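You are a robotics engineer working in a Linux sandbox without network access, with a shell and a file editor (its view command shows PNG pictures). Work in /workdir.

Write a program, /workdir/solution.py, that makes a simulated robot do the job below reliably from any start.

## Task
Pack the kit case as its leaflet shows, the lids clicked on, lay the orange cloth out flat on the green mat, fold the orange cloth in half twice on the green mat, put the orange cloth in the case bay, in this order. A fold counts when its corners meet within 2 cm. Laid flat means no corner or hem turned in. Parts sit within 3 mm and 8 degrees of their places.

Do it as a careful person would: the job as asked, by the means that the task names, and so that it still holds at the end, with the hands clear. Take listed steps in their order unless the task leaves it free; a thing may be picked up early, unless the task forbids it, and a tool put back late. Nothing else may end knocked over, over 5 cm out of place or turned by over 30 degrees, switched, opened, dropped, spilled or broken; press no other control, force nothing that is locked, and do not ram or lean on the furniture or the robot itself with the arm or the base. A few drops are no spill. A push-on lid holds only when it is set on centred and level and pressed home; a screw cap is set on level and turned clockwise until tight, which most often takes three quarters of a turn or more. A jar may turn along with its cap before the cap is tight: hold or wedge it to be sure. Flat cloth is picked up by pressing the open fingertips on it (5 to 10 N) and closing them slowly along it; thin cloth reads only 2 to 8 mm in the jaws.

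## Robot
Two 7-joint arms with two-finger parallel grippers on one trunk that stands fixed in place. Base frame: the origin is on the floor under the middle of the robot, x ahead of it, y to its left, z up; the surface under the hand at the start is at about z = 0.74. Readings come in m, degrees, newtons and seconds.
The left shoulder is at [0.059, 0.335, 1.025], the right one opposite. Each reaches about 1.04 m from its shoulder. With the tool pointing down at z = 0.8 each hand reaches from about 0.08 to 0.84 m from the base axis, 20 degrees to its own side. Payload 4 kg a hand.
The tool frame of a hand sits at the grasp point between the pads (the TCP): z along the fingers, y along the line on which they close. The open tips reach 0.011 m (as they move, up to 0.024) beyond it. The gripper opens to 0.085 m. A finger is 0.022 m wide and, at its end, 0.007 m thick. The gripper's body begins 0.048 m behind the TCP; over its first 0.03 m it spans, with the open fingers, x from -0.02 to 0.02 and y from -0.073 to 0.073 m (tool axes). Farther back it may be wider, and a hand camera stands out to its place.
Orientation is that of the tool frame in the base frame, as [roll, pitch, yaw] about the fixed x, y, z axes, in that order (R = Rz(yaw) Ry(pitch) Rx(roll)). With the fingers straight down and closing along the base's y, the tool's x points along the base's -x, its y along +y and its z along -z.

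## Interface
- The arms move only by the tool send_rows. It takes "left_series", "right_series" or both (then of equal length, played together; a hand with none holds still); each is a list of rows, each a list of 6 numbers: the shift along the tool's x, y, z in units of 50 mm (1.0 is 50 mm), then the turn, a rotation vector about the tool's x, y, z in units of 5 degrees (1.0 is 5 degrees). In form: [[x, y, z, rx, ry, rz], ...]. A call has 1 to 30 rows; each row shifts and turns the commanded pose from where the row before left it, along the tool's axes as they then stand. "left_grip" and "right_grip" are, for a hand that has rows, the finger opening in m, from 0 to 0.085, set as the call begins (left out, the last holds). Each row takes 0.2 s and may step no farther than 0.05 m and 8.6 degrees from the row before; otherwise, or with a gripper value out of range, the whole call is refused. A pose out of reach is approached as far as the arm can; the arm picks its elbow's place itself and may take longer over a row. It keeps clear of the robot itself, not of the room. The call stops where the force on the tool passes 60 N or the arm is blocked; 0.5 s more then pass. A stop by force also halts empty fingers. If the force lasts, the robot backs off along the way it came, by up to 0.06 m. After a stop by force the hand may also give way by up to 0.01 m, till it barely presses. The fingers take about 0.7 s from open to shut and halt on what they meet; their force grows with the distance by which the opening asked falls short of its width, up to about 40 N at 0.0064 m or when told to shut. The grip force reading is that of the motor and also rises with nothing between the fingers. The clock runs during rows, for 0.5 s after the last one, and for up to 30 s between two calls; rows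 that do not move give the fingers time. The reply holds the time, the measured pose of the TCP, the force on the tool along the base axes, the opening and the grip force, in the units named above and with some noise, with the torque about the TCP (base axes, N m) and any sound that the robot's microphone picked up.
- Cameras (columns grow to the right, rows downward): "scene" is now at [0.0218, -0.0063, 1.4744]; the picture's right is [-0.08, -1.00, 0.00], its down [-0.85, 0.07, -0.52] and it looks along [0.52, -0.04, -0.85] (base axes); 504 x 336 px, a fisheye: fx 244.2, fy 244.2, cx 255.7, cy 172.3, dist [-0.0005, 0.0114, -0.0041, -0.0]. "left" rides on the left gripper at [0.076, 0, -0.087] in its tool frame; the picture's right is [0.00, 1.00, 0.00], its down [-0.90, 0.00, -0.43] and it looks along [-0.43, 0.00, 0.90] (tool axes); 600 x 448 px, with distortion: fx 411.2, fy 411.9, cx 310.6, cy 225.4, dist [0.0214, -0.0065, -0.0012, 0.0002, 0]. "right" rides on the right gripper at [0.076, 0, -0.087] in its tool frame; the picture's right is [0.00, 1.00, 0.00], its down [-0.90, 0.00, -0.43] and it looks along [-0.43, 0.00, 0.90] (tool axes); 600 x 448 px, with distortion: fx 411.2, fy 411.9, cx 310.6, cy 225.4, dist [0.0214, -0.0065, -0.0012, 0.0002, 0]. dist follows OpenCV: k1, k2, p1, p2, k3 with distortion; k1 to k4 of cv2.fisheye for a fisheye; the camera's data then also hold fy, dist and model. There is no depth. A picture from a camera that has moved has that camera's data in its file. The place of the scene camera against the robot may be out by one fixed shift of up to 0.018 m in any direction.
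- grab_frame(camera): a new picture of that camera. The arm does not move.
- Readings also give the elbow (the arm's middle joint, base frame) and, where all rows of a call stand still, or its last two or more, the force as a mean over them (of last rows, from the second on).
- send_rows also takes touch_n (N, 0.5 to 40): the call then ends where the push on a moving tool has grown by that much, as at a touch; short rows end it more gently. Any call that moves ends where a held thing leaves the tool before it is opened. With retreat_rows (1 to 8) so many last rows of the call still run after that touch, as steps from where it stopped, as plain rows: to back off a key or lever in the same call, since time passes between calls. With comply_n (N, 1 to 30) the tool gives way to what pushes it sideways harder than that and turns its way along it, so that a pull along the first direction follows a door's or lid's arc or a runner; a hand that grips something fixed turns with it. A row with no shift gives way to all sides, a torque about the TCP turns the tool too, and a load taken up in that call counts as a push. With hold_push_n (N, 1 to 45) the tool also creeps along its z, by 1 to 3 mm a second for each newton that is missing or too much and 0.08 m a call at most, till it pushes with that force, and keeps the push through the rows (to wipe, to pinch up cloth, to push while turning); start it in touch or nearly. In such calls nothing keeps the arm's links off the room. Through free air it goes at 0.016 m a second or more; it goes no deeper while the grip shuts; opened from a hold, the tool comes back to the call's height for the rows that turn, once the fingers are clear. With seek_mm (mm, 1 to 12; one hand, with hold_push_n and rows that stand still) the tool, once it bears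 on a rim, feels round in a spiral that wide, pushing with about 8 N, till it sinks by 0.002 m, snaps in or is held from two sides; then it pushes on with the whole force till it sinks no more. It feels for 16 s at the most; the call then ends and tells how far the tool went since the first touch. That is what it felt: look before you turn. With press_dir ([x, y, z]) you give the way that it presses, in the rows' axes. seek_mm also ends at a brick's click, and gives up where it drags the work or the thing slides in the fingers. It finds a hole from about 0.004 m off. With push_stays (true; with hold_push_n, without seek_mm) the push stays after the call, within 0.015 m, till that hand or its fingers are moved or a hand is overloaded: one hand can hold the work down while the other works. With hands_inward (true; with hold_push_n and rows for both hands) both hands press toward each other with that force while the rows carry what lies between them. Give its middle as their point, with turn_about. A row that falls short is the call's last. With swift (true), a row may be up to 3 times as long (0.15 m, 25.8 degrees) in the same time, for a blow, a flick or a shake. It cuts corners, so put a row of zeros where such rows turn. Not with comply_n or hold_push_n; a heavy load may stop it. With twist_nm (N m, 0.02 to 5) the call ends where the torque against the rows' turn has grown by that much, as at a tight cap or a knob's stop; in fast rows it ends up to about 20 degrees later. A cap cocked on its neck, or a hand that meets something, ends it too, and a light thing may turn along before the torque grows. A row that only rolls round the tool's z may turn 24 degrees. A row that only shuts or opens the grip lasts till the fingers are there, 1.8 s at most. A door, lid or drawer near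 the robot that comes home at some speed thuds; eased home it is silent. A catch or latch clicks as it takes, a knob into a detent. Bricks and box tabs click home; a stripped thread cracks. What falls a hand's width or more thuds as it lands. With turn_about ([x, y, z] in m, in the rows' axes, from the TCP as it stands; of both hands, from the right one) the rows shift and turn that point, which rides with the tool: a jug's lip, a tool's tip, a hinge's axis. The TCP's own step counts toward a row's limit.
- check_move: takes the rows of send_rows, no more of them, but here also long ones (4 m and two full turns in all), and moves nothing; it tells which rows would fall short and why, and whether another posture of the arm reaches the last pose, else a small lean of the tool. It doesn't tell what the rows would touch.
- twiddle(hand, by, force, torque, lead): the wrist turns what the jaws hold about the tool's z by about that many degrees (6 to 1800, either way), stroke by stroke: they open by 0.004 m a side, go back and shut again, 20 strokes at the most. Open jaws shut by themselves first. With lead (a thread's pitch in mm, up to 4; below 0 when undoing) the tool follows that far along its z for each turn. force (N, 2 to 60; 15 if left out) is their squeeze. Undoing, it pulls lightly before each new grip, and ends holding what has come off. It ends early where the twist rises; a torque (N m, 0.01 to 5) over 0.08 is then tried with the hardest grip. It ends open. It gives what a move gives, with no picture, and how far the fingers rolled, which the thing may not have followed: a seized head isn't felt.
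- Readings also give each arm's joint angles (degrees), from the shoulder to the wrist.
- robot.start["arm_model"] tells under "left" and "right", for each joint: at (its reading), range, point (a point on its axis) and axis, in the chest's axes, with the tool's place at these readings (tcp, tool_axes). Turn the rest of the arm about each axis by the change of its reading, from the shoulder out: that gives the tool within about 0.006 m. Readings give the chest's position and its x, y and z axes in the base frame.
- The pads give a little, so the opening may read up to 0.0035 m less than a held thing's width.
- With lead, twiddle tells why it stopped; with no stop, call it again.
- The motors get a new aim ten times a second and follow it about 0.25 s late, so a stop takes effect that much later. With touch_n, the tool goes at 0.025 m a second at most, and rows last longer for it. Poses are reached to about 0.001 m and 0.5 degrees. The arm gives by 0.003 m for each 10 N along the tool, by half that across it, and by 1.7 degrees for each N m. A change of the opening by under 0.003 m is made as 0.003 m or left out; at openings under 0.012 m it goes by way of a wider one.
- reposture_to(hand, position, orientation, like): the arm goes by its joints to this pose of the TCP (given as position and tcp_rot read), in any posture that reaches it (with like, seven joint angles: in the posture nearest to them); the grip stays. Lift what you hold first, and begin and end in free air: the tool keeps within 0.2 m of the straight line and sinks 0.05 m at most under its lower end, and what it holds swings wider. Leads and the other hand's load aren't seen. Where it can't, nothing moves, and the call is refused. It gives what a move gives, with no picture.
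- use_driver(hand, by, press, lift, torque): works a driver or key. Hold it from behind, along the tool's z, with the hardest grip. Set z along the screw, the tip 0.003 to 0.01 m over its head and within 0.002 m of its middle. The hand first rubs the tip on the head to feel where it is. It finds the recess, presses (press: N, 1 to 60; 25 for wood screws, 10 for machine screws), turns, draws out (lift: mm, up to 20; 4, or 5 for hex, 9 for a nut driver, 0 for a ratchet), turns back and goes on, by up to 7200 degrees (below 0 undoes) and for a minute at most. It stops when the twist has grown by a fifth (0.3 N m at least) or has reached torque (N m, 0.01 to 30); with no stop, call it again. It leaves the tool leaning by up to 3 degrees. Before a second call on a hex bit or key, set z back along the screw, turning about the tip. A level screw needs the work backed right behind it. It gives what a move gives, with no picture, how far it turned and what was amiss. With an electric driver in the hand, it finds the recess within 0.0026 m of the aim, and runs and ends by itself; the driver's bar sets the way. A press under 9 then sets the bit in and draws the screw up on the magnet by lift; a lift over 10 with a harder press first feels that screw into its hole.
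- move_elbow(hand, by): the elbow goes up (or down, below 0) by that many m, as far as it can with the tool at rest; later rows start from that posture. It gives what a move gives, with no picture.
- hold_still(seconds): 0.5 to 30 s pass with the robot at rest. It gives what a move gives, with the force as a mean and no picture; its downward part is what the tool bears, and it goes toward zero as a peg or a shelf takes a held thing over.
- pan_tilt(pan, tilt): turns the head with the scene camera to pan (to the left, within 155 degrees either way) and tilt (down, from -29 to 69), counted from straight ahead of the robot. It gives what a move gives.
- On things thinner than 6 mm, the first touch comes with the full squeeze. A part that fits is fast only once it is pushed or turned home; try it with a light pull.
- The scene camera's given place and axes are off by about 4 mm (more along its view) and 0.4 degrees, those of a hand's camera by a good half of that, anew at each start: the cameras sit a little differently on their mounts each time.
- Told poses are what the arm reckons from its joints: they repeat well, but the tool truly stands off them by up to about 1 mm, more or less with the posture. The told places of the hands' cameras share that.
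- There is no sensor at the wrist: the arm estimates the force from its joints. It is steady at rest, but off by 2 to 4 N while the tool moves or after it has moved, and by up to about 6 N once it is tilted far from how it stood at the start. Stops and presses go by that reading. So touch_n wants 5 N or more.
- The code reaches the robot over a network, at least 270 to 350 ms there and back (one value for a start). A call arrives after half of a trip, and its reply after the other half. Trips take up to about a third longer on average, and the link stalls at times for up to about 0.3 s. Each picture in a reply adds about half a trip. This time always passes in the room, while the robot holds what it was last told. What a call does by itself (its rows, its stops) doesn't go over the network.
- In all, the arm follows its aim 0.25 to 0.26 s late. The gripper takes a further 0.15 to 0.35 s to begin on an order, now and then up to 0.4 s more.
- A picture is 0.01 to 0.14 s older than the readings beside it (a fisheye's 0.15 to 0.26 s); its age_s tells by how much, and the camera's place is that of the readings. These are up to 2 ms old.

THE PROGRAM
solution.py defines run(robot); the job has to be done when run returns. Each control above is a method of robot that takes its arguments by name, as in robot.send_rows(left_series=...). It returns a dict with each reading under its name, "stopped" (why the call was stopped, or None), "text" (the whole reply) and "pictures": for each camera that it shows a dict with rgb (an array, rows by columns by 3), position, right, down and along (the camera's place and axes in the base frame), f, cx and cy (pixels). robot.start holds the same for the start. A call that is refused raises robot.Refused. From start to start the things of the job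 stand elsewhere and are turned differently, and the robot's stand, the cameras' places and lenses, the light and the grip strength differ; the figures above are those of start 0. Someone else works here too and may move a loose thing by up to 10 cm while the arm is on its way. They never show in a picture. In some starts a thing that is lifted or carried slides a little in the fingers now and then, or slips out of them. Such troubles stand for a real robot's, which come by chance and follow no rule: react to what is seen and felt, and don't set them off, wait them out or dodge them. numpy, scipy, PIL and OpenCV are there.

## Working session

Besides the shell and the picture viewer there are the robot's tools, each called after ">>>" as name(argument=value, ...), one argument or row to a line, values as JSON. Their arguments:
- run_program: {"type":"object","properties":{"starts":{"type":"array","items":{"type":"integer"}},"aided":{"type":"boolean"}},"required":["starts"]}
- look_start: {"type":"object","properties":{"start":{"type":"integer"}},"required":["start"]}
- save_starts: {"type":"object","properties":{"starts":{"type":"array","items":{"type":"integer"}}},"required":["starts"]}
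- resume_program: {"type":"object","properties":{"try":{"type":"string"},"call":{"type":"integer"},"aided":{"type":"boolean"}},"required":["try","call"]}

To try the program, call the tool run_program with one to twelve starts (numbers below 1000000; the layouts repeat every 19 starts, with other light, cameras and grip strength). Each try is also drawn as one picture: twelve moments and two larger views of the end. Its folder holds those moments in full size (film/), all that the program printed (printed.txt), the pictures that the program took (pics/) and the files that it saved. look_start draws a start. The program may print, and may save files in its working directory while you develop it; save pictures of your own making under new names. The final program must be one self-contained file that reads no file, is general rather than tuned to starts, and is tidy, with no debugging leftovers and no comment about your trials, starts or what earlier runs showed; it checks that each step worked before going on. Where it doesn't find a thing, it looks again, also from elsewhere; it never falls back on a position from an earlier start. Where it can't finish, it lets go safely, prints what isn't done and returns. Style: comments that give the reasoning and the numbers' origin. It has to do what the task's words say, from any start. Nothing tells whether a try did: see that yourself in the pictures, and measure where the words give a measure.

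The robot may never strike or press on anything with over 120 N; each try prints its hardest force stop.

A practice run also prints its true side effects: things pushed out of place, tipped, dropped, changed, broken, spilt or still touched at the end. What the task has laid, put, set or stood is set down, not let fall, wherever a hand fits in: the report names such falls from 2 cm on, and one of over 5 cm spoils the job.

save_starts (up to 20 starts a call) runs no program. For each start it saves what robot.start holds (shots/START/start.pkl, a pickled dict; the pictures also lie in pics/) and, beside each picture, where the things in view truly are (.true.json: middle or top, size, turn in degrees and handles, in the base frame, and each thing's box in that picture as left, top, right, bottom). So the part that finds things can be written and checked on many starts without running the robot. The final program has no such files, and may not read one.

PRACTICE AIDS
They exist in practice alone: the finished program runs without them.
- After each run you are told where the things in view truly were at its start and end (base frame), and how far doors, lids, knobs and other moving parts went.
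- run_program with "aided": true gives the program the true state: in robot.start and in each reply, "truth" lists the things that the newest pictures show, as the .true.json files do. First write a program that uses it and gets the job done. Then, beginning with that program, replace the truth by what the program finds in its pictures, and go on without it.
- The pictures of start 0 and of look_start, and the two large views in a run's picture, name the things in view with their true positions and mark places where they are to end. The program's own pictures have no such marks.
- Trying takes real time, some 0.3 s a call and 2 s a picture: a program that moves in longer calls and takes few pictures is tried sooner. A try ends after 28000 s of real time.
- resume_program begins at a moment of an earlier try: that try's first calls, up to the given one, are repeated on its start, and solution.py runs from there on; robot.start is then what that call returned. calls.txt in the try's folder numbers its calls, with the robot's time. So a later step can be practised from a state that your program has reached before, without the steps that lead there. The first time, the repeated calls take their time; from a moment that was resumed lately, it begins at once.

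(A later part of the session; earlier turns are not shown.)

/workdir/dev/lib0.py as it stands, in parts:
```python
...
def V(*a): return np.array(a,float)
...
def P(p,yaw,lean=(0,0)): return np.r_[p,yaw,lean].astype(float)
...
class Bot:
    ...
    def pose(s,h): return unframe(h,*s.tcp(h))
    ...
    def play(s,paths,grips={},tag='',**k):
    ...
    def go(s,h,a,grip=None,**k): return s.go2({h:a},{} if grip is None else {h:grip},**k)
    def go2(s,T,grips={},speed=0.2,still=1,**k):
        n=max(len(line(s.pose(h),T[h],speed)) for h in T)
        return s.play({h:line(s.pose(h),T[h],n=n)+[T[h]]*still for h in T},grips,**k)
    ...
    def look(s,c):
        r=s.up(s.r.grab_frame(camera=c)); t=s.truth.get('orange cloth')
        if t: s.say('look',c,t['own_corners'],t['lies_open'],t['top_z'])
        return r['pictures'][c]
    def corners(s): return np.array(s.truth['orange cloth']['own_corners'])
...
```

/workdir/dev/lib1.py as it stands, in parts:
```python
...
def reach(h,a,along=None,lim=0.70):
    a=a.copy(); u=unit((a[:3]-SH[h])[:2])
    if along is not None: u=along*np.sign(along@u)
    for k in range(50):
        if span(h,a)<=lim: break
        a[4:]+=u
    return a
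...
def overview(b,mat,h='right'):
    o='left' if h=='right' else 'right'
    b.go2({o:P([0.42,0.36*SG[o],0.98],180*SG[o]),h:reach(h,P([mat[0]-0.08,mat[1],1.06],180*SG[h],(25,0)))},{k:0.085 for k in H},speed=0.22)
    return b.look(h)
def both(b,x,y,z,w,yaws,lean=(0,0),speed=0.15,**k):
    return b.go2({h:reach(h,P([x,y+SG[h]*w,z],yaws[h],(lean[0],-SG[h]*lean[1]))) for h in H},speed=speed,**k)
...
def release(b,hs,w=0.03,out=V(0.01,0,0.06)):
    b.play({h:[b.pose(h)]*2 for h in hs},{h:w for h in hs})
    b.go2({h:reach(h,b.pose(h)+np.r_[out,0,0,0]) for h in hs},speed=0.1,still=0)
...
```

View /workdir/v/a.png

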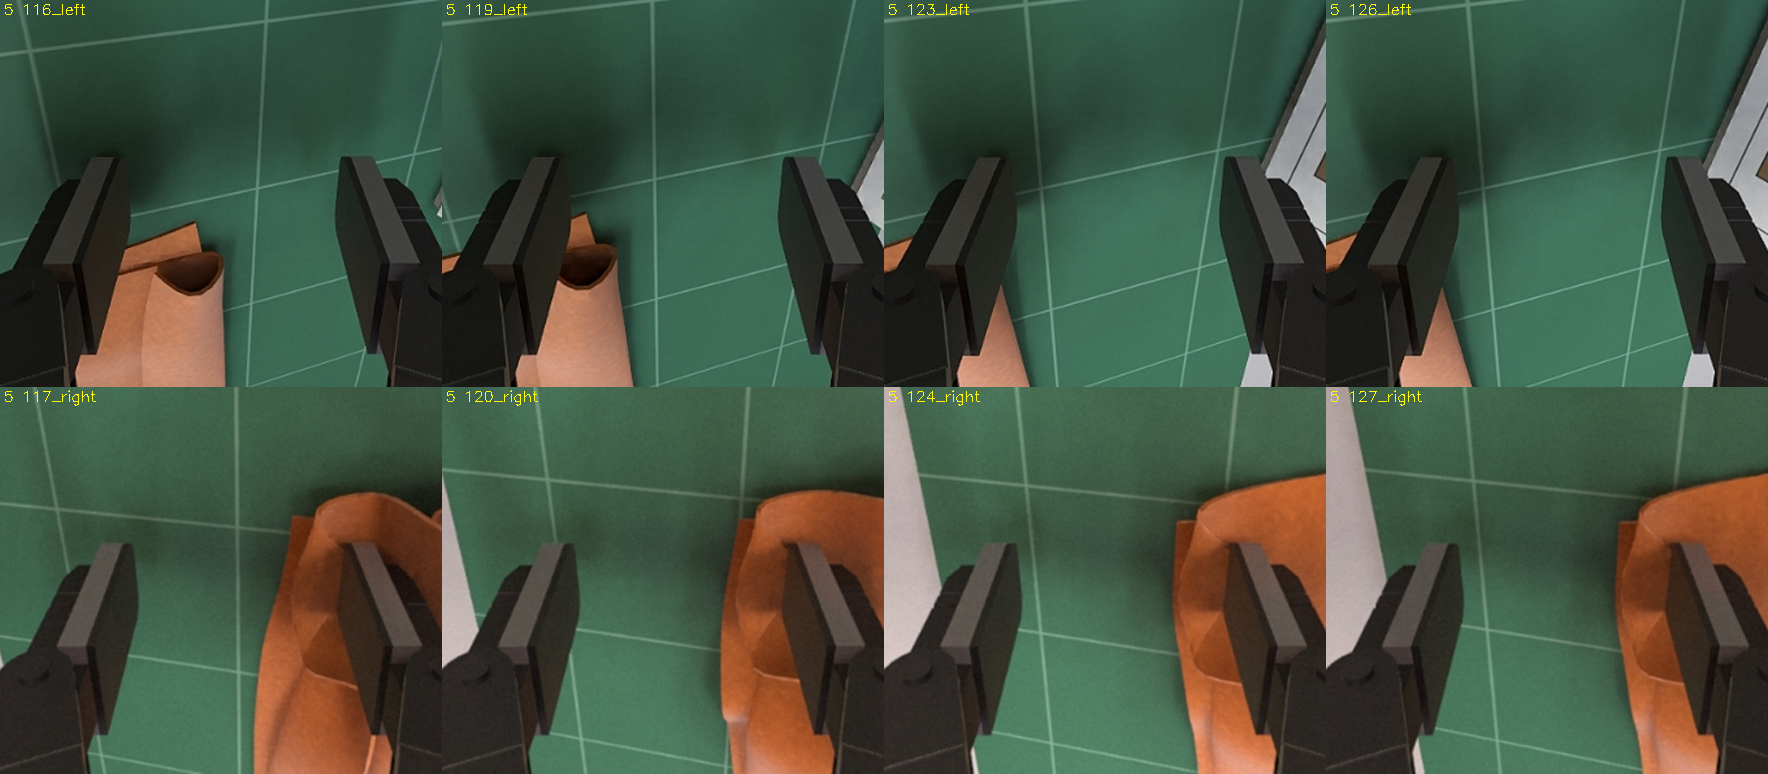

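```bash
cd /workdir; ls; ls runs dev
```

```text
dev
pics
runs
shots
solution.py
start0
v
dev:
kin.py
lib0.py
lib1.py
mont.py
x0.py
x1.py
x2.py
x3.py
x4.py
x5.py
x6.py

runs:
002_start0
003_start0
003_start2
003_start4
003_start9
004_start0
004_start2
005_start0
005_start2
006_start0
006_start4
006_start5
007_start5
008_start5
009_start5
```

```bash
cd /workdir/dev; cat lib0.py lib1.py x5.py
```

```text
import numpy as np, cv2, time, pickle, os, sys
from scipy.spatial.transform import Rotation as Rot
DOWN=np.diag([-1.,1,-1]); TIP=0.024
def V(*a): return np.array(a,float)
def unit(v): return v/np.linalg.norm(v)
def P(p,yaw,lean=(0,0)): return np.r_[p,yaw,lean].astype(float)
def frame(a):
    R=Rot.from_rotvec([a[5],-a[4],0],degrees=True).as_matrix()@Rot.from_euler('z',a[3],degrees=True).as_matrix()@DOWN
    return a[:3]-TIP*R[:,2],R
def unframe(h,p,R):
    z=R[:,2]; t=np.degrees(np.arccos(np.clip(-z[2],-1,1))); l=z[:2]/max(np.linalg.norm(z[:2]),1e-9)*t
    M=Rot.from_rotvec([l[1],-l[0],0],degrees=True).as_matrix().T@R@DOWN
    y=np.degrees(np.arctan2(M[1,0],M[0,0])); y=(y+45)%360-45 if h=='left' else -((-y+45)%360-45)
    return P(p+TIP*z,y,l)
def line(a,b,speed=0.2,turn=40,n=None):
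    d=b-a
    if n is None: n=int(max(1,np.ceil(np.linalg.norm(d[:3])/(speed*.2)+np.linalg.norm(d[4:])/100),np.ceil((abs(d[3])+np.linalg.norm(d[4:]))/(turn*.2))))
    return [a+d*t for t in np.arange(1,n+1)/n]
class Bot:
    def __init__(s,robot): s.r=robot; s.last=dict(robot.start); s.t0=time.time(); s.truth={}; s.up(robot.start); s.out=open('log.txt','w',buffering=1)
    def say(s,*a): print(*a,file=s.out)
    def up(s,r):
        s.last.update(r)
        for t in r.get('truth',[]) or []: s.truth[t['name']]=t
        return r
    def tcp(s,h): return np.array(s.last[h+'_position']),Rot.from_euler('xyz',s.last[h+'_tcp_rot'],degrees=True).as_matrix()
    def pose(s,h): return unframe(h,*s.tcp(h))
    def log(s,h,r,tag=''):
        a=s.pose(h)
        s.say(tag,h[0],np.round(a[:3],4),np.round(a[3:]),'F',r[h+'_contact_force'],'w',r[h+'_grip_width'],r[h+'_finger_force'],'q',[int(v) for v in r[h+'_joint angles']],'t',r['clock'],round(time.time()-s.t0), [l[:150] for l in r['text'].split('\n') if l.split(':')[0] not in KNOWN and 'allow a turn' not in l] or '')
    def play(s,paths,grips={},tag='',**k):
        n=max(len(p) for p in paths.values()); rows={}
        for h,path in paths.items():
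            path=list(path)+[path[-1]]*(n-len(path)); p0,R0=s.tcp(h); rows[h]=[]
            for a in path:
                p,R=frame(a)
                rows[h].append([float(v) for v in np.round(np.r_[R0.T@(p-p0)/0.05,Rot.from_matrix(R0.T@R).as_rotvec(degrees=True)/5],6)]); p0,R0=p,R
        for i in range(0,n,30):
            a={h+'_series':rows[h][i:i+30] for h in rows}
            if i==0: a.update({h+'_grip':float(g) for h,g in grips.items()})
            r=s.up(s.r.send_rows(**a,**k))
            for h in rows: s.log(h,r,tag)
            if r['stopped']: break
        return r
    def go(s,h,a,grip=None,**k): return s.go2({h:a},{} if grip is None else {h:grip},**k)
    def go2(s,T,grips={},speed=0.2,still=1,**k):
        n=max(len(line(s.pose(h),T[h],speed)) for h in T)
        return s.play({h:line(s.pose(h),T[h],n=n)+[T[h]]*still for h in T},grips,**k)
    def by(s,h,d,**k): return s.go(h,s.pose(h)+np.r_[d,0,0,0],**k)
    def by2(s,d,**k): return s.go2({h:s.pose(h)+np.r_[d,0,0,0] for h in H},**k)
    def grip(s,h,w,n=1,**k): return s.play({h:[s.pose(h)]*n},{h:w},**k)
    def look(s,c):
        r=s.up(s.r.grab_frame(camera=c)); t=s.truth.get('orange cloth')
        if t: s.say('look',c,t['own_corners'],t['lies_open'],t['top_z'])
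        return r['pictures'][c]
    def corners(s): return np.array(s.truth['orange cloth']['own_corners'])
    def pinch(s,h,p,yaw,w=0.04,lean=(0,0),f=7,zs=0.85):
        s.go(h,P([p[0],p[1],zs],yaw,lean),grip=w,still=0)
        s.go(h,P([p[0],p[1],0.752],yaw,lean),speed=0.12)
        s.go(h,P([p[0],p[1],0.73],yaw,lean),touch_n=6,speed=0.025,still=0)
        if w>0.03: s.grip(h,w/2,n=2,hold_push_n=f)
        return s.grip(h,0.0,n=3,hold_push_n=f)
H=('left','right')
KNOWN=['clock','chest position','chest axes','head pan, tilt']+[h+'_'+k for h in('left','right') for k in['position','tcp_rot','contact_force','moment','grip_width','finger_force','joint angles','elbow','mean force']]
SH={'left':V(0.06,0.335,1.025),'right':V(0.06,-0.335,1.025)}; SG={'left':1,'right':-1}
ang=lambda d:np.degrees(np.arctan2(d[1],d[0]))
dirv=lambda a:V(np.cos(np.radians(a)),np.sin(np.radians(a)))
def span(h,a):
    p,R=frame(a); return np.linalg.norm(p-0.3095*R[:,2]-SH[h])
def reach(h,a,along=None,lim=0.70):
    a=a.copy(); u=unit((a[:3]-SH[h])[:2])
    if along is not None: u=along*np.sign(along@u)
    for k in range(50):
        if span(h,a)<=lim: break
        a[4:]+=u
    return a
def clear_mat(b):
    mat=V(*b.truth['green mat']['top']); bay=V(*b.truth['case bay']['top']); k=0
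    for n,t in list(b.truth.items()):
        if ('pot' in n or 'pusher' in n) and t['centre'][1]<mat[1]+0.23:
            c=t['centre']; z=t['foot_top_z'][1]-0.014-(0.01 if 'lid' not in n else 0)
            b.go('left',P([c[0],c[1],0.84],180),grip=0.07,speed=0.22); b.go('left',P([c[0],c[1],z],180)); b.grip('left',0.0); b.by('left',[0,0,0.1],still=0)
            q=bay+V(-0.04,0.07-0.07*k,0);k+=1
            b.go('left',reach('left',P([q[0],q[1],z+0.1],90),lim=0.73),still=0); b.go('left',P([q[0],q[1],z+0.007],90)); b.grip('left',0.06); b.by('left',[0,0,0.12],still=0)
def stance(b):
    for h in H:
        if b.last[h+'_joint angles'][6]<0:
            b.up(b.r.reposture_to(hand=h,position=[0.45,0.3*SG[h],1.05],orientation=[180,0,0],like=[0,15,0,90,0,70,0]));b.log(h,b.last,'repost')
    b.go2({h:P([0.42,0.30*SG[h],1.0],180*SG[h]) for h in H},speed=0.22)
def pinch(b,h,p,yaw,w=0.04,lean=None,f=7,zs=0.83,z0=0.752):
    a=P([p[0],p[1],0.74],yaw)
    if lean is None: a=reach(h,a,dirv(yaw),0.715)
    else: a[4:]=lean
    up=a.copy();up[2]=zs
    b.go(h,reach(h,up,lim=0.72),grip=w,still=0)
    a[2]=z0; b.go(h,a,speed=0.12)
    a[2]=0.73; b.go(h,a,touch_n=5,speed=0.025,still=0)
    return b.grip(h,0.0,n=2,hold_push_n=f,tag='PINCH')
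def overview(b,mat,h='right'):
    o='left' if h=='right' else 'right'
    b.go2({o:P([0.42,0.36*SG[o],0.98],180*SG[o]),h:reach(h,P([mat[0]-0.08,mat[1],1.06],180*SG[h],(25,0)))},{k:0.085 for k in H},speed=0.22)
    return b.look(h)
def both(b,x,y,z,w,yaws,lean=(0,0),speed=0.15,**k):
    return b.go2({h:reach(h,P([x,y+SG[h]*w,z],yaws[h],(lean[0],-SG[h]*lean[1]))) for h in H},speed=speed,**k)
def tip_pinch(b,h,c,a,bite=0.029,w=0.036,yaw=None,**k):
    d=dirv(a); yaw=SG[h]*270+a if yaw is None else yaw
    r=pinch(b,h,c[:2]+d*(bite-w/2),yaw,w=w,zs=0.80,**k)
    b.by(h,[0,0,0.008],grip=0.0,speed=0.05,tag='GRIP')
def release(b,hs,w=0.03,out=V(0.01,0,0.06)):
    b.play({h:[b.pose(h)]*2 for h in hs},{h:w for h in hs})
    b.go2({h:reach(h,b.pose(h)+np.r_[out,0,0,0]) for h in hs},speed=0.1,still=0)
def pair(b,pts,yaws,lean=(0,0),**k):
    return b.go2({h:reach(h,P(pts[h],yaws[h],(lean[0],-SG[h]*lean[1]))) for h in H},**k)
def run(robot):
    b=Bot(robot); b.look('right'); b.look('scene'); mat=V(*b.truth['green mat']['top'])
    edge=mat[0]-0.245; y=mat[1]; Y={'left':270,'right':-270}
    def take():
        b.look('scene');C=b.corners(); near=C[np.argsort(C[:,0])[:2]]; near=near[np.argsort(near[:,1])]
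        tip_pinch(b,'right',near[0],45)
        b.look('scene');C=b.corners(); near=C[np.argsort(C[:,0])[:2]]; near=near[np.argsort(near[:,1])]
        tip_pinch(b,'left',near[1],-45)
        b.look('scene'); return b.corners()
    take(); w=0.128
    both(b,edge+0.15,y,0.95,w,Y,(0,15),still=0)
    both(b,edge+0.1,y,1.1,w,Y,(0,15),still=0);b.look('scene')
    both(b,edge-0.04,y,1.1,w,Y,(0,15),still=0)
    both(b,edge-0.04,y,0.85,w,Y,(0,15),still=0)
    both(b,edge+0.04,y,0.78,w,Y,(0,10),still=0)
    both(b,edge+0.37,y,0.765,w,Y,(0,0),speed=0.12,still=0)
    both(b,edge+0.38,y,0.746,w,Y,(0,0)); b.look('left')
    release(b,H); b.look('left')
    overview(b,mat)
    C=take(); far=C[np.argsort(C[:,0])[2:]]; far=far[np.argsort(far[:,1])]
    s={h:b.pose(h) for h in H}; e={'right':far[0]+V(-0.003,0.002,0.006),'left':far[1]+V(-0.003,-0.002,0.006)}
    paths={h:[] for h in H}
    for t in np.linspace(0,1,23)[1:]:
        for h in H:
            u=(1-np.cos(np.pi*t))/2*0.5+t*0.5
            p=s[h][:3]+(e[h]-s[h][:3])*u+V(0,0,0.11*np.sin(np.pi*t))
            paths[h].append(reach(h,P(p,s[h][3]+(Y[h]-s[h][3])*min(1,2*t))))
    b.play({h:paths[h]+[paths[h][-1]] for h in H}); b.look('left'); b.look('scene')
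    release(b,H); b.look('left')
    overview(b,mat)
```

View /workdir/start0/pics/000_scene.png

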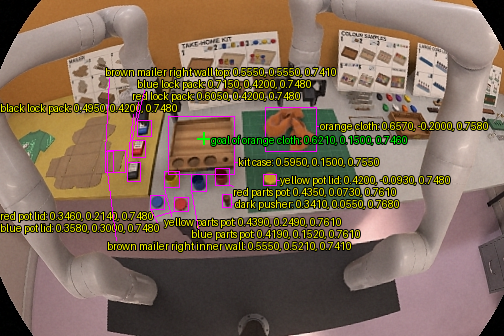

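```bash
cd /workdir; ls runs/008_start5/pics | grep png; grep -n "" runs/008_start5/calls.txt | sed -n '66,95p' | cut -c1-110; cat dev/mont.py; grep look runs/008_start5/log.txt | tail -12 | cut -c1-220
```

```text
056_right.png
057_right.png
058_scene.png
059_scene.png
066_scene.png
073_scene.png
076_scene.png
083_left.png
087_left.png
089_right.png
090_scene.png
097_scene.png
104_scene.png
106_left.png
107_scene.png
110_left.png
113_right.png
66:66 131.1 s grab_frame
67:67 133.1 s send_rows
68:68 134.9 s send_rows
69:69 135.2 s grab_frame
70:70 139.4 s send_rows
71:71 139.8 s grab_frame
72:72 140.3 s grab_frame
73:73 143.1 s send_rows
74:74 144.5 s send_rows
75:75 146.3 s send_rows
76:76 148.4 s send_rows
77:77 149.7 s send_rows
78:78 150.1 s grab_frame
79:79 153.3 s send_rows
80:80 154.7 s send_rows
81:81 156.5 s send_rows
82:82 158.6 s send_rows
83:83 159.8 s send_rows
84:84 160.2 s grab_frame
85:85 165.8 s send_rows
86:86 166.2 s grab_frame
87:87 166.7 s grab_frame
88:88 169.6 s send_rows
89:89 171.3 s send_rows
90:90 171.6 s grab_frame
91:91 175.8 s send_rows
92:92 176.1 s grab_frame
import cv2,numpy as np,sys,glob
def mont(files,cols,scale=1,out='/workdir/v/a.png',crop=None,size=(600,448)):
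    ims=[]
    for f in files:
        im=cv2.imread(f) if isinstance(f,str) else f
        if crop and im.shape[:2]==(448,600): im=im[crop[1]:crop[3],crop[0]:crop[2]]
        if im.shape[:2]==(336,504): im=im[20:260,100:420]
        s=size if not crop else (crop[2]-crop[0],crop[3]-crop[1])
        im=cv2.resize(im,(int(s[0]*scale),int(s[1]*scale)),interpolation=cv2.INTER_AREA if scale<1 else cv2.INTER_CUBIC)
        if isinstance(f,str): cv2.putText(im,f.split('_start')[-1].replace('/pics/',' ').replace('.png',''),(3,14),0,.5,(0,255,255),1)
        ims.append(im)
    while len(ims)%cols: ims.append(ims[0]*0)
    cv2.imwrite(out,np.vstack([np.hstack(ims[i:i+cols]) for i in range(0,len(ims),cols)]))
if __name__=='__main__':
    fs=[f for g in sys.argv[3:] for f in sorted(glob.glob(g))]
    mont(fs,int(sys.argv[1]),float(sys.argv[2])); print(len(fs))
look scene [[0.799, 0.001, 0.753], [0.787, -0.238, 0.743], [0.523, -0.239, 0.747], [0.512, -0.014, 0.748]] 0.89 0.759
look scene [[0.544, 0.001, 0.755], [0.562, -0.235, 0.77], [0.54, -0.243, 1.1], [0.539, 0.014, 1.105]] 0.06 1.109
look left [[0.49, 0.015, 0.745], [0.484, -0.238, 0.741], [0.82, -0.244, 0.747], [0.819, 0.014, 0.751]] 0.98 0.753
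look left [[0.491, 0.016, 0.745], [0.49, -0.236, 0.741], [0.842, -0.237, 0.742], [0.84, 0.016, 0.751]] 0.99 0.751
look right [[0.491, 0.016, 0.745], [0.49, -0.236, 0.741], [0.842, -0.237, 0.742], [0.84, 0.016, 0.751]] 0.99 0.751
look scene [[0.491, 0.016, 0.745], [0.49, -0.236, 0.741], [0.842, -0.237, 0.742], [0.84, 0.016, 0.751]] 0.99 0.751
look scene [[0.477, 0.005, 0.745], [0.494, -0.235, 0.741], [0.831, -0.244, 0.742], [0.827, 0.008, 0.752]] 0.99 0.756
look scene [[0.483, -0.007, 0.743], [0.494, -0.233, 0.741], [0.822, -0.231, 0.742], [0.812, 0.022, 0.751]] 0.97 0.756
look left [[0.807, 0.009, 0.757], [0.81, -0.222, 0.745], [0.831, -0.232, 0.741], [0.809, 0.019, 0.746]] 0.47 0.762
look scene [[0.807, 0.009, 0.757], [0.81, -0.222, 0.745], [0.831, -0.232, 0.741], [0.809, 0.019, 0.746]] 0.47 0.762
look left [[0.796, 0.009, 0.746], [0.807, -0.227, 0.746], [0.837, -0.232, 0.741], [0.81, 0.017, 0.741]] 0.48 0.76
look right [[0.796, 0.009, 0.746], [0.807, -0.227, 0.746], [0.837, -0.232, 0.741], [0.81, 0.017, 0.741]] 0.48 0.76
```

```bash
cd /workdir; python3 dev/mont.py 2 1 'runs/008_start5/pics/089_right.png' 'runs/008_start5/pics/113_right.png' 'runs/008_start5/pics/106_left.png' 'runs/008_start5/pics/110_left.png'
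```

```text
4
```

View /workdir/v/a.png

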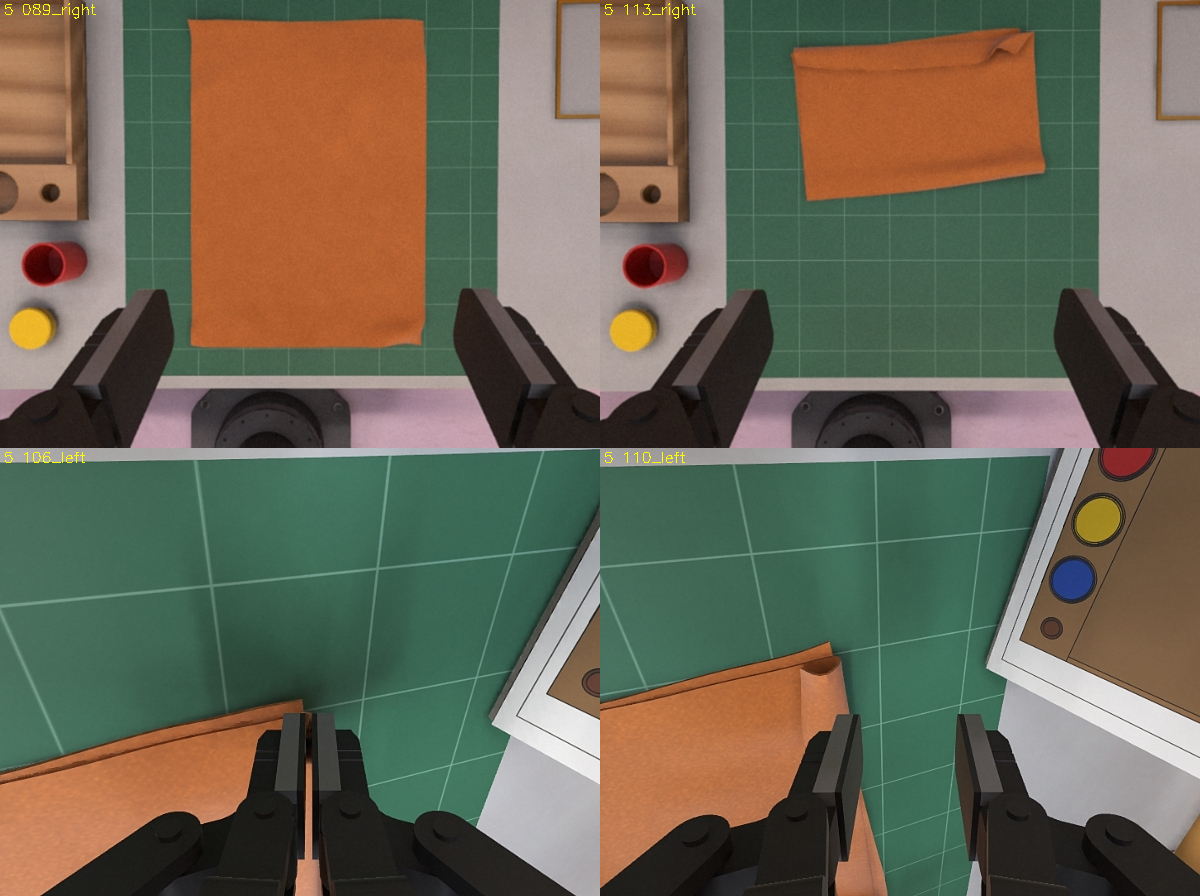

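```bash
cd /workdir/dev; cat > x7.py <<'EOF'
def pinch2(b,pts,yaws,w=0.034,f=7,lean=(0,0)):
    T=lambda z:{h:reach(h,P([*pts[h][:2],z],yaws[h],(lean[0],-SG[h]*lean[1])),lim=0.72) for h in H}
    b.go2(T(0.80),{h:w for h in H},still=0)
    b.go2(T(0.754),speed=0.12)
    for h in H: b.go(h,T(0.73)[h],touch_n=5,speed=0.025,still=0)
    b.play({h:[b.pose(h)]*2 for h in H},{h:0 for h in H},hold_push_n=f,tag='PINCH')
    b.go2({h:b.pose(h)+np.r_[0,0,0.008,0,0,0] for h in H},{h:0 for h in H},speed=0.05,tag='GRIP')
def run(robot):
    b=Bot(robot); b.look('right'); b.look('scene'); mat=V(*b.truth['green mat']['top'])
    edge=mat[0]-0.245; Y={'left':270,'right':-270}
    C=b.corners(); xm=C[:,0].mean(); y=C[:,1].mean(); w=0.1265-0.016
    pinch2(b,{h:V(xm,y+SG[h]*w) for h in H},Y)
    b.look('left');b.look('scene')
    both(b,xm,y,0.95,w,Y,(0,5),still=0);b.look('scene')
    both(b,xm-0.16,y,0.95,w,Y,(0,5),still=0)
    x0=xm-0.16
    paths={h:[P([x0+0.26*t,y+SG[h]*w,0.75+0.2*(1-t)**1.3],Y[h],(0,-SG[h]*5)) for t in np.linspace(0,1,16)[1:]] for h in H}
    b.play(paths);b.look('scene');b.look('left')
    release(b,H,w=0.02); b.look('left')
    overview(b,mat)
EOF
cat lib0.py lib1.py x7.py > ../solution.py
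```

```text
(no output)
```

>>> resume_program(
  try="008_start5",
  call=72,
  aided=true,
)

```text
start 5: the program ran to its end; ended at 177 s after 21 calls; force stops 0; side effects: none; picture: runs/010_start5/film.png
truly, at the start (base frame, m): red parts pot middle [0.583, 0.152, 0.761], turned -104.0 degrees; yellow parts pot middle [0.534, 0.376, 0.761], turned -85.0 degrees; blue parts pot middle [0.524, 0.077, 0.761], turned -17.0 degrees; dark pusher middle [0.479, 0.346, 0.768], turned 2.0 degrees; red pot lid middle [0.492, 0.286, 0.748], turned -84.0 degrees; yellow pot lid middle [0.511, 0.185, 0.748], turned -67.0 degrees; blue pot lid middle [0.573, 0.296, 0.748], turned 71.0 degrees; orange cloth middle [0.77, -0.131, 0.759], its own corners [[0.653, -0.098, 0.761], [0.715, -0.222, 0.741], [0.755, -0.194, 0.741], [0.842, -0.07, 0.741]], 27% lying open; green mat top [0.685, -0.115, 0.74], turned -90.0 degrees; case bay top [0.771, 0.25, 0.746], turned -90.0 degrees; black lock pack middle [0.645, 0.52, 0.748], turned -86.0 degrees; kit case middle [0.745, 0.25, 0.755], turned -90.0 degrees; red lock pack middle [0.755, 0.52, 0.748], turned -93.0 degrees; brown mailer right inner wall middle [0.705, 0.621, 0.741], turned to 0.0 degrees (shut 90.0, open 0.0); brown mailer right wall top middle [0.705, 0.655, 0.741], turned to 0.0 degrees (shut 90.0, open 0.0); brown mailer right front ear middle [0.618, 0.7, 0.741], turned to -0.0 degrees (shut 90.0, open 0.0)
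truly, at the end (base frame, m): red parts pot middle [0.583, 0.152, 0.761], turned -104.0 degrees; yellow parts pot middle [0.534, 0.376, 0.761], turned -85.0 degrees; blue parts pot middle [0.731, 0.32, 0.767], turned -100.0 degrees; dark pusher middle [0.479, 0.346, 0.768], turned 2.0 degrees; red pot lid middle [0.492, 0.286, 0.748], turned -84.0 degrees; yellow pot lid middle [0.511, 0.185, 0.748], turned -67.0 degrees; blue pot lid middle [0.573, 0.296, 0.748], turned 71.0 degrees; orange cloth middle [0.671, -0.114, 0.742], its own corners [[0.582, 0.011, 0.746], [0.59, -0.242, 0.741], [0.596, -0.244, 0.741], [0.582, 0.01, 0.741]], 50% lying open; green mat top [0.685, -0.115, 0.74], turned -90.0 degrees; case bay top [0.771, 0.25, 0.746], turned -90.0 degrees; black lock pack middle [0.645, 0.52, 0.748], turned -86.0 degrees; kit case middle [0.745, 0.25, 0.755], turned -90.0 degrees; red lock pack middle [0.755, 0.52, 0.748], turned -93.0 degrees
truly, parts that move: brown mailer right inner wall turns from 90 (shut) to 0 (open) degrees: 0 at the start, 0 to 0 on the way, 0 at the end; brown mailer right wall top turns from 90 (shut) to 0 (open) degrees: 0 at the start, 0 to 0 on the way, 0 at the end; brown mailer right front ear turns from 90 (shut) to 0 (open) degrees: -0 at the start, -0 to -0 on the way, -0 at the end
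```

```bash
cd /workdir; d=$(ls -d runs/* | tail -1); grep -E "look|PINCH|GRIP" $d/log.txt | cut -c1-170; python3 dev/mont.py 3 0.7 $(ls $d/pics/*.png | tail -8)
```

```text
look right [[0.491, 0.016, 0.745], [0.49, -0.236, 0.741], [0.842, -0.237, 0.742], [0.84, 0.016, 0.751]] 0.99 0.751
look scene [[0.491, 0.016, 0.745], [0.49, -0.236, 0.741], [0.842, -0.237, 0.742], [0.84, 0.016, 0.751]] 0.99 0.751
PINCH l [ 0.6676 -0.001   0.7411] [270.   0.  -0.] F [2.8, 1.9, 7.8] w 0.0025 19.4 q [30, 69, 7, 39, -7, 71, -115] t 155.3 32 
PINCH r [ 0.6681 -0.2205  0.7417] [-270.    0.    0.] F [0.8, -0.6, 7.4] w 0.0025 20.0 q [19, 58, 20, 67, -20, 57, -87] t 155.3 32 
GRIP l [ 6.657e-01 -2.000e-04  7.416e-01] [270.  -0.  -0.] F [1.6, 0.7, -0.5] w 0.0025 19.6 q [30, 69, 7, 39, -7, 72, -115] t 156.5 36 
GRIP r [ 0.6657 -0.2199  0.7439] [-270.    0.   -0.] F [1.2, -0.4, -1.6] w 0.0025 19.6 q [19, 58, 20, 67, -20, 58, -87] t 156.5 36 
look left [[0.509, 0.017, 0.745], [0.507, -0.236, 0.741], [0.826, -0.239, 0.741], [0.826, 0.016, 0.751]] 0.91 0.757
look scene [[0.509, 0.017, 0.745], [0.507, -0.236, 0.741], [0.826, -0.239, 0.741], [0.826, 0.016, 0.751]] 0.91 0.757
look scene [[0.66, 0.013, 0.79], [0.676, -0.231, 0.791], [0.679, -0.235, 0.79], [0.681, 0.015, 0.791]] 0.06 0.966
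look scene [[0.583, 0.011, 0.746], [0.59, -0.242, 0.741], [0.596, -0.244, 0.741], [0.583, 0.01, 0.741]] 0.45 0.779
look left [[0.583, 0.011, 0.746], [0.59, -0.242, 0.741], [0.596, -0.244, 0.741], [0.583, 0.01, 0.741]] 0.45 0.779
look left [[0.582, 0.011, 0.746], [0.59, -0.242, 0.741], [0.596, -0.244, 0.741], [0.582, 0.01, 0.741]] 0.5 0.754
look right [[0.582, 0.011, 0.746], [0.59, -0.242, 0.741], [0.596, -0.244, 0.741], [0.582, 0.01, 0.741]] 0.5 0.754
8
```

View /workdir/v/a.png

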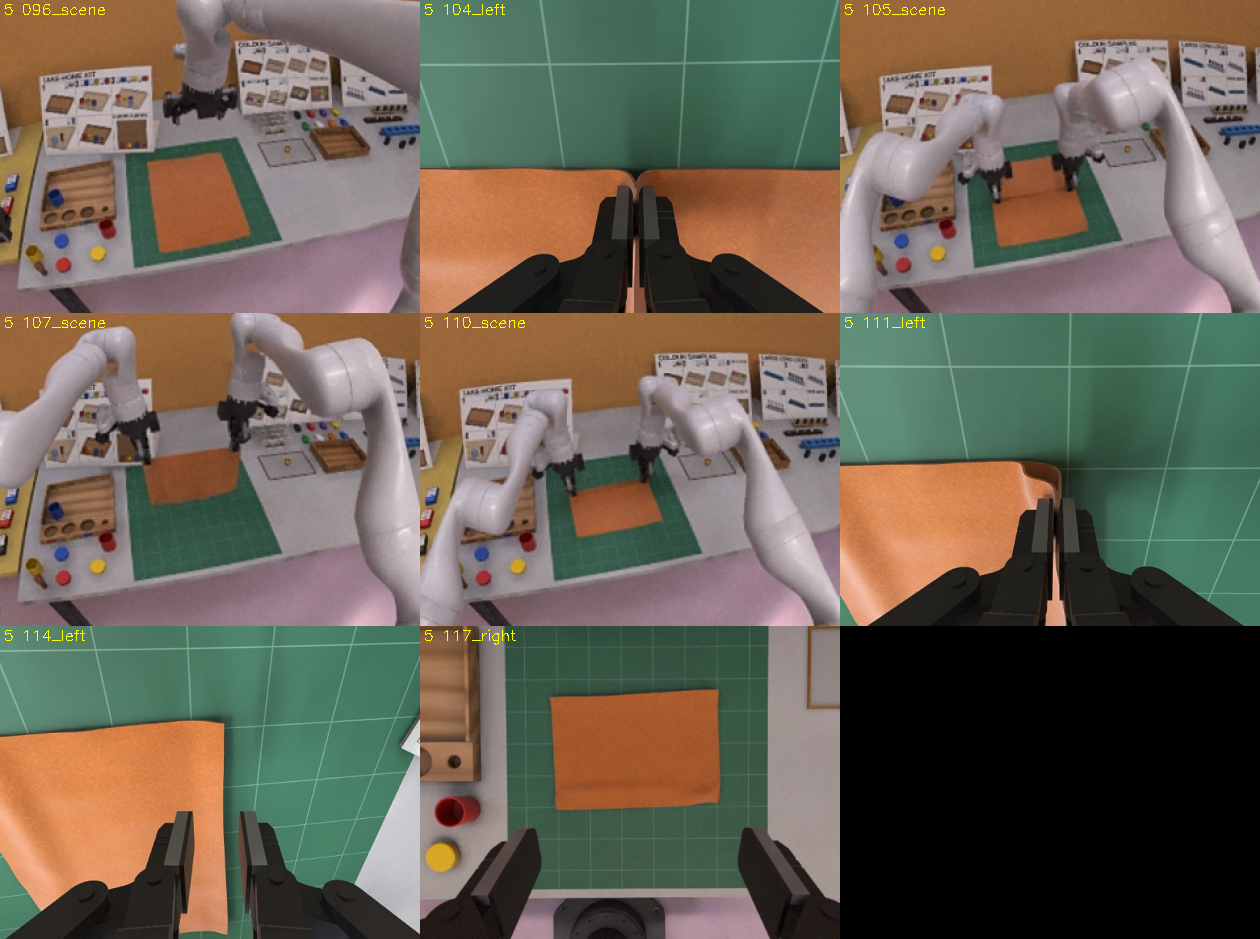

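```bash
cd /workdir/dev
tail -2 ../runs/010_start5/calls.txt
cat > x8.py <<'EOF'
def pinch2(b,A,w=0.034,f=7):
    T=lambda z:{h:reach(h,P([*A[h][:2],z],A[h][3],A[h][4:]),lim=0.72) for h in A}
    b.go2(T(0.80),{h:w for h in A},still=0)
    b.go2(T(0.758),speed=0.12)
    for h in A: b.go(h,T(0.73)[h],touch_n=5,speed=0.025,still=0)
    b.play({h:[b.pose(h)]*2 for h in A},{h:0 for h in A},hold_push_n=f,tag='PINCH')
    b.go2({h:b.pose(h)+np.r_[0,0,0.008,0,0,0] for h in A},{h:0 for h in A},speed=0.05,tag='GRIP')
def run(robot):
    b=Bot(robot); b.look('right'); b.look('scene'); mat=V(*b.truth['green mat']['top'])
    C=b.corners(); xm=C[:,0].mean()+0.0865; y=C[:,1].mean(); w=0.0865-0.018
    A={'left':P([xm-w,y,0.9],0),'right':P([xm+w,y,0.9],-180)}
    b.go('right',A['right']); b.go('left',P([0.45,0.2,0.95],0)); b.go('left',A['left'])
    pinch2(b,A)
    b.look('left');b.look('right');b.look('scene')
    mv=lambda dy,z:{h:reach(h,A[h]+np.r_[0,dy,z-0.9,0,0,0]) for h in H}
    b.go2(mv(0,0.90),speed=0.12);b.look('scene')
    b.go2(mv(-0.12,0.90),speed=0.12)
    paths={h:[mv(-0.12+0.19*t,0.752+0.148*(1-t)**1.3)[h] for t in np.linspace(0,1,13)[1:]] for h in H}
    b.play(paths);b.look('scene');b.look('left')
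    release(b,H,w=0.02,out=V(0,0.01,0.06)); b.look('left')
    b.go('left',P([0.45,0.2,0.95],0))
    overview(b,mat)
EOF
cat lib0.py lib1.py x8.py > ../solution.py
```

```text
92 176.3 s send_rows
93 176.6 s grab_frame
```

>>> resume_program(
  try="010_start5",
  call=93,
  aided=true,
)

```text
start 5: the program ran to its end; ended at 234 s after 27 calls; force stops 0; side effects: none; picture: runs/011_start5/film.png
truly, at the start (base frame, m): red parts pot middle [0.583, 0.152, 0.761], turned -104.0 degrees; yellow parts pot middle [0.534, 0.376, 0.761], turned -85.0 degrees; blue parts pot middle [0.524, 0.077, 0.761], turned -17.0 degrees; dark pusher middle [0.479, 0.346, 0.768], turned 2.0 degrees; red pot lid middle [0.492, 0.286, 0.748], turned -84.0 degrees; yellow pot lid middle [0.511, 0.185, 0.748], turned -67.0 degrees; blue pot lid middle [0.573, 0.296, 0.748], turned 71.0 degrees; orange cloth middle [0.77, -0.131, 0.759], its own corners [[0.653, -0.098, 0.761], [0.715, -0.222, 0.741], [0.755, -0.194, 0.741], [0.842, -0.07, 0.741]], 27% lying open; green mat top [0.685, -0.115, 0.74], turned -90.0 degrees; case bay top [0.771, 0.25, 0.746], turned -90.0 degrees; black lock pack middle [0.645, 0.52, 0.748], turned -86.0 degrees; kit case middle [0.745, 0.25, 0.755], turned -90.0 degrees; red lock pack middle [0.755, 0.52, 0.748], turned -93.0 degrees; brown mailer right inner wall middle [0.705, 0.621, 0.741], turned to 0.0 degrees (shut 90.0, open 0.0); brown mailer right wall top middle [0.705, 0.655, 0.741], turned to 0.0 degrees (shut 90.0, open 0.0); brown mailer right front ear middle [0.618, 0.7, 0.741], turned to -0.0 degrees (shut 90.0, open 0.0)
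truly, at the end (base frame, m): red parts pot middle [0.583, 0.152, 0.761], turned -104.0 degrees; yellow parts pot middle [0.534, 0.376, 0.761], turned -85.0 degrees; blue parts pot middle [0.731, 0.32, 0.767], turned -100.0 degrees; dark pusher middle [0.479, 0.346, 0.768], turned 2.0 degrees; red pot lid middle [0.492, 0.286, 0.748], turned -84.0 degrees; yellow pot lid middle [0.511, 0.185, 0.748], turned -67.0 degrees; blue pot lid middle [0.573, 0.296, 0.748], turned 71.0 degrees; orange cloth middle [0.717, -0.154, 0.755], its own corners [[0.722, -0.159, 0.742], [0.689, -0.234, 0.742], [0.718, -0.268, 0.741], [0.713, -0.122, 0.741]], 28% lying open; green mat top [0.685, -0.115, 0.74], turned -90.0 degrees; case bay top [0.771, 0.25, 0.746], turned -90.0 degrees; black lock pack middle [0.645, 0.52, 0.748], turned -86.0 degrees; kit case middle [0.745, 0.25, 0.755], turned -90.0 degrees
truly, parts that move: brown mailer right inner wall turns from 90 (shut) to 0 (open) degrees: 0 at the start, 0 to 0 on the way, 0 at the end; brown mailer right wall top turns from 90 (shut) to 0 (open) degrees: 0 at the start, 0 to 0 on the way, 0 at the end; brown mailer right front ear turns from 90 (shut) to 0 (open) degrees: -0 at the start, -0 to -0 on the way, -0 at the end
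```

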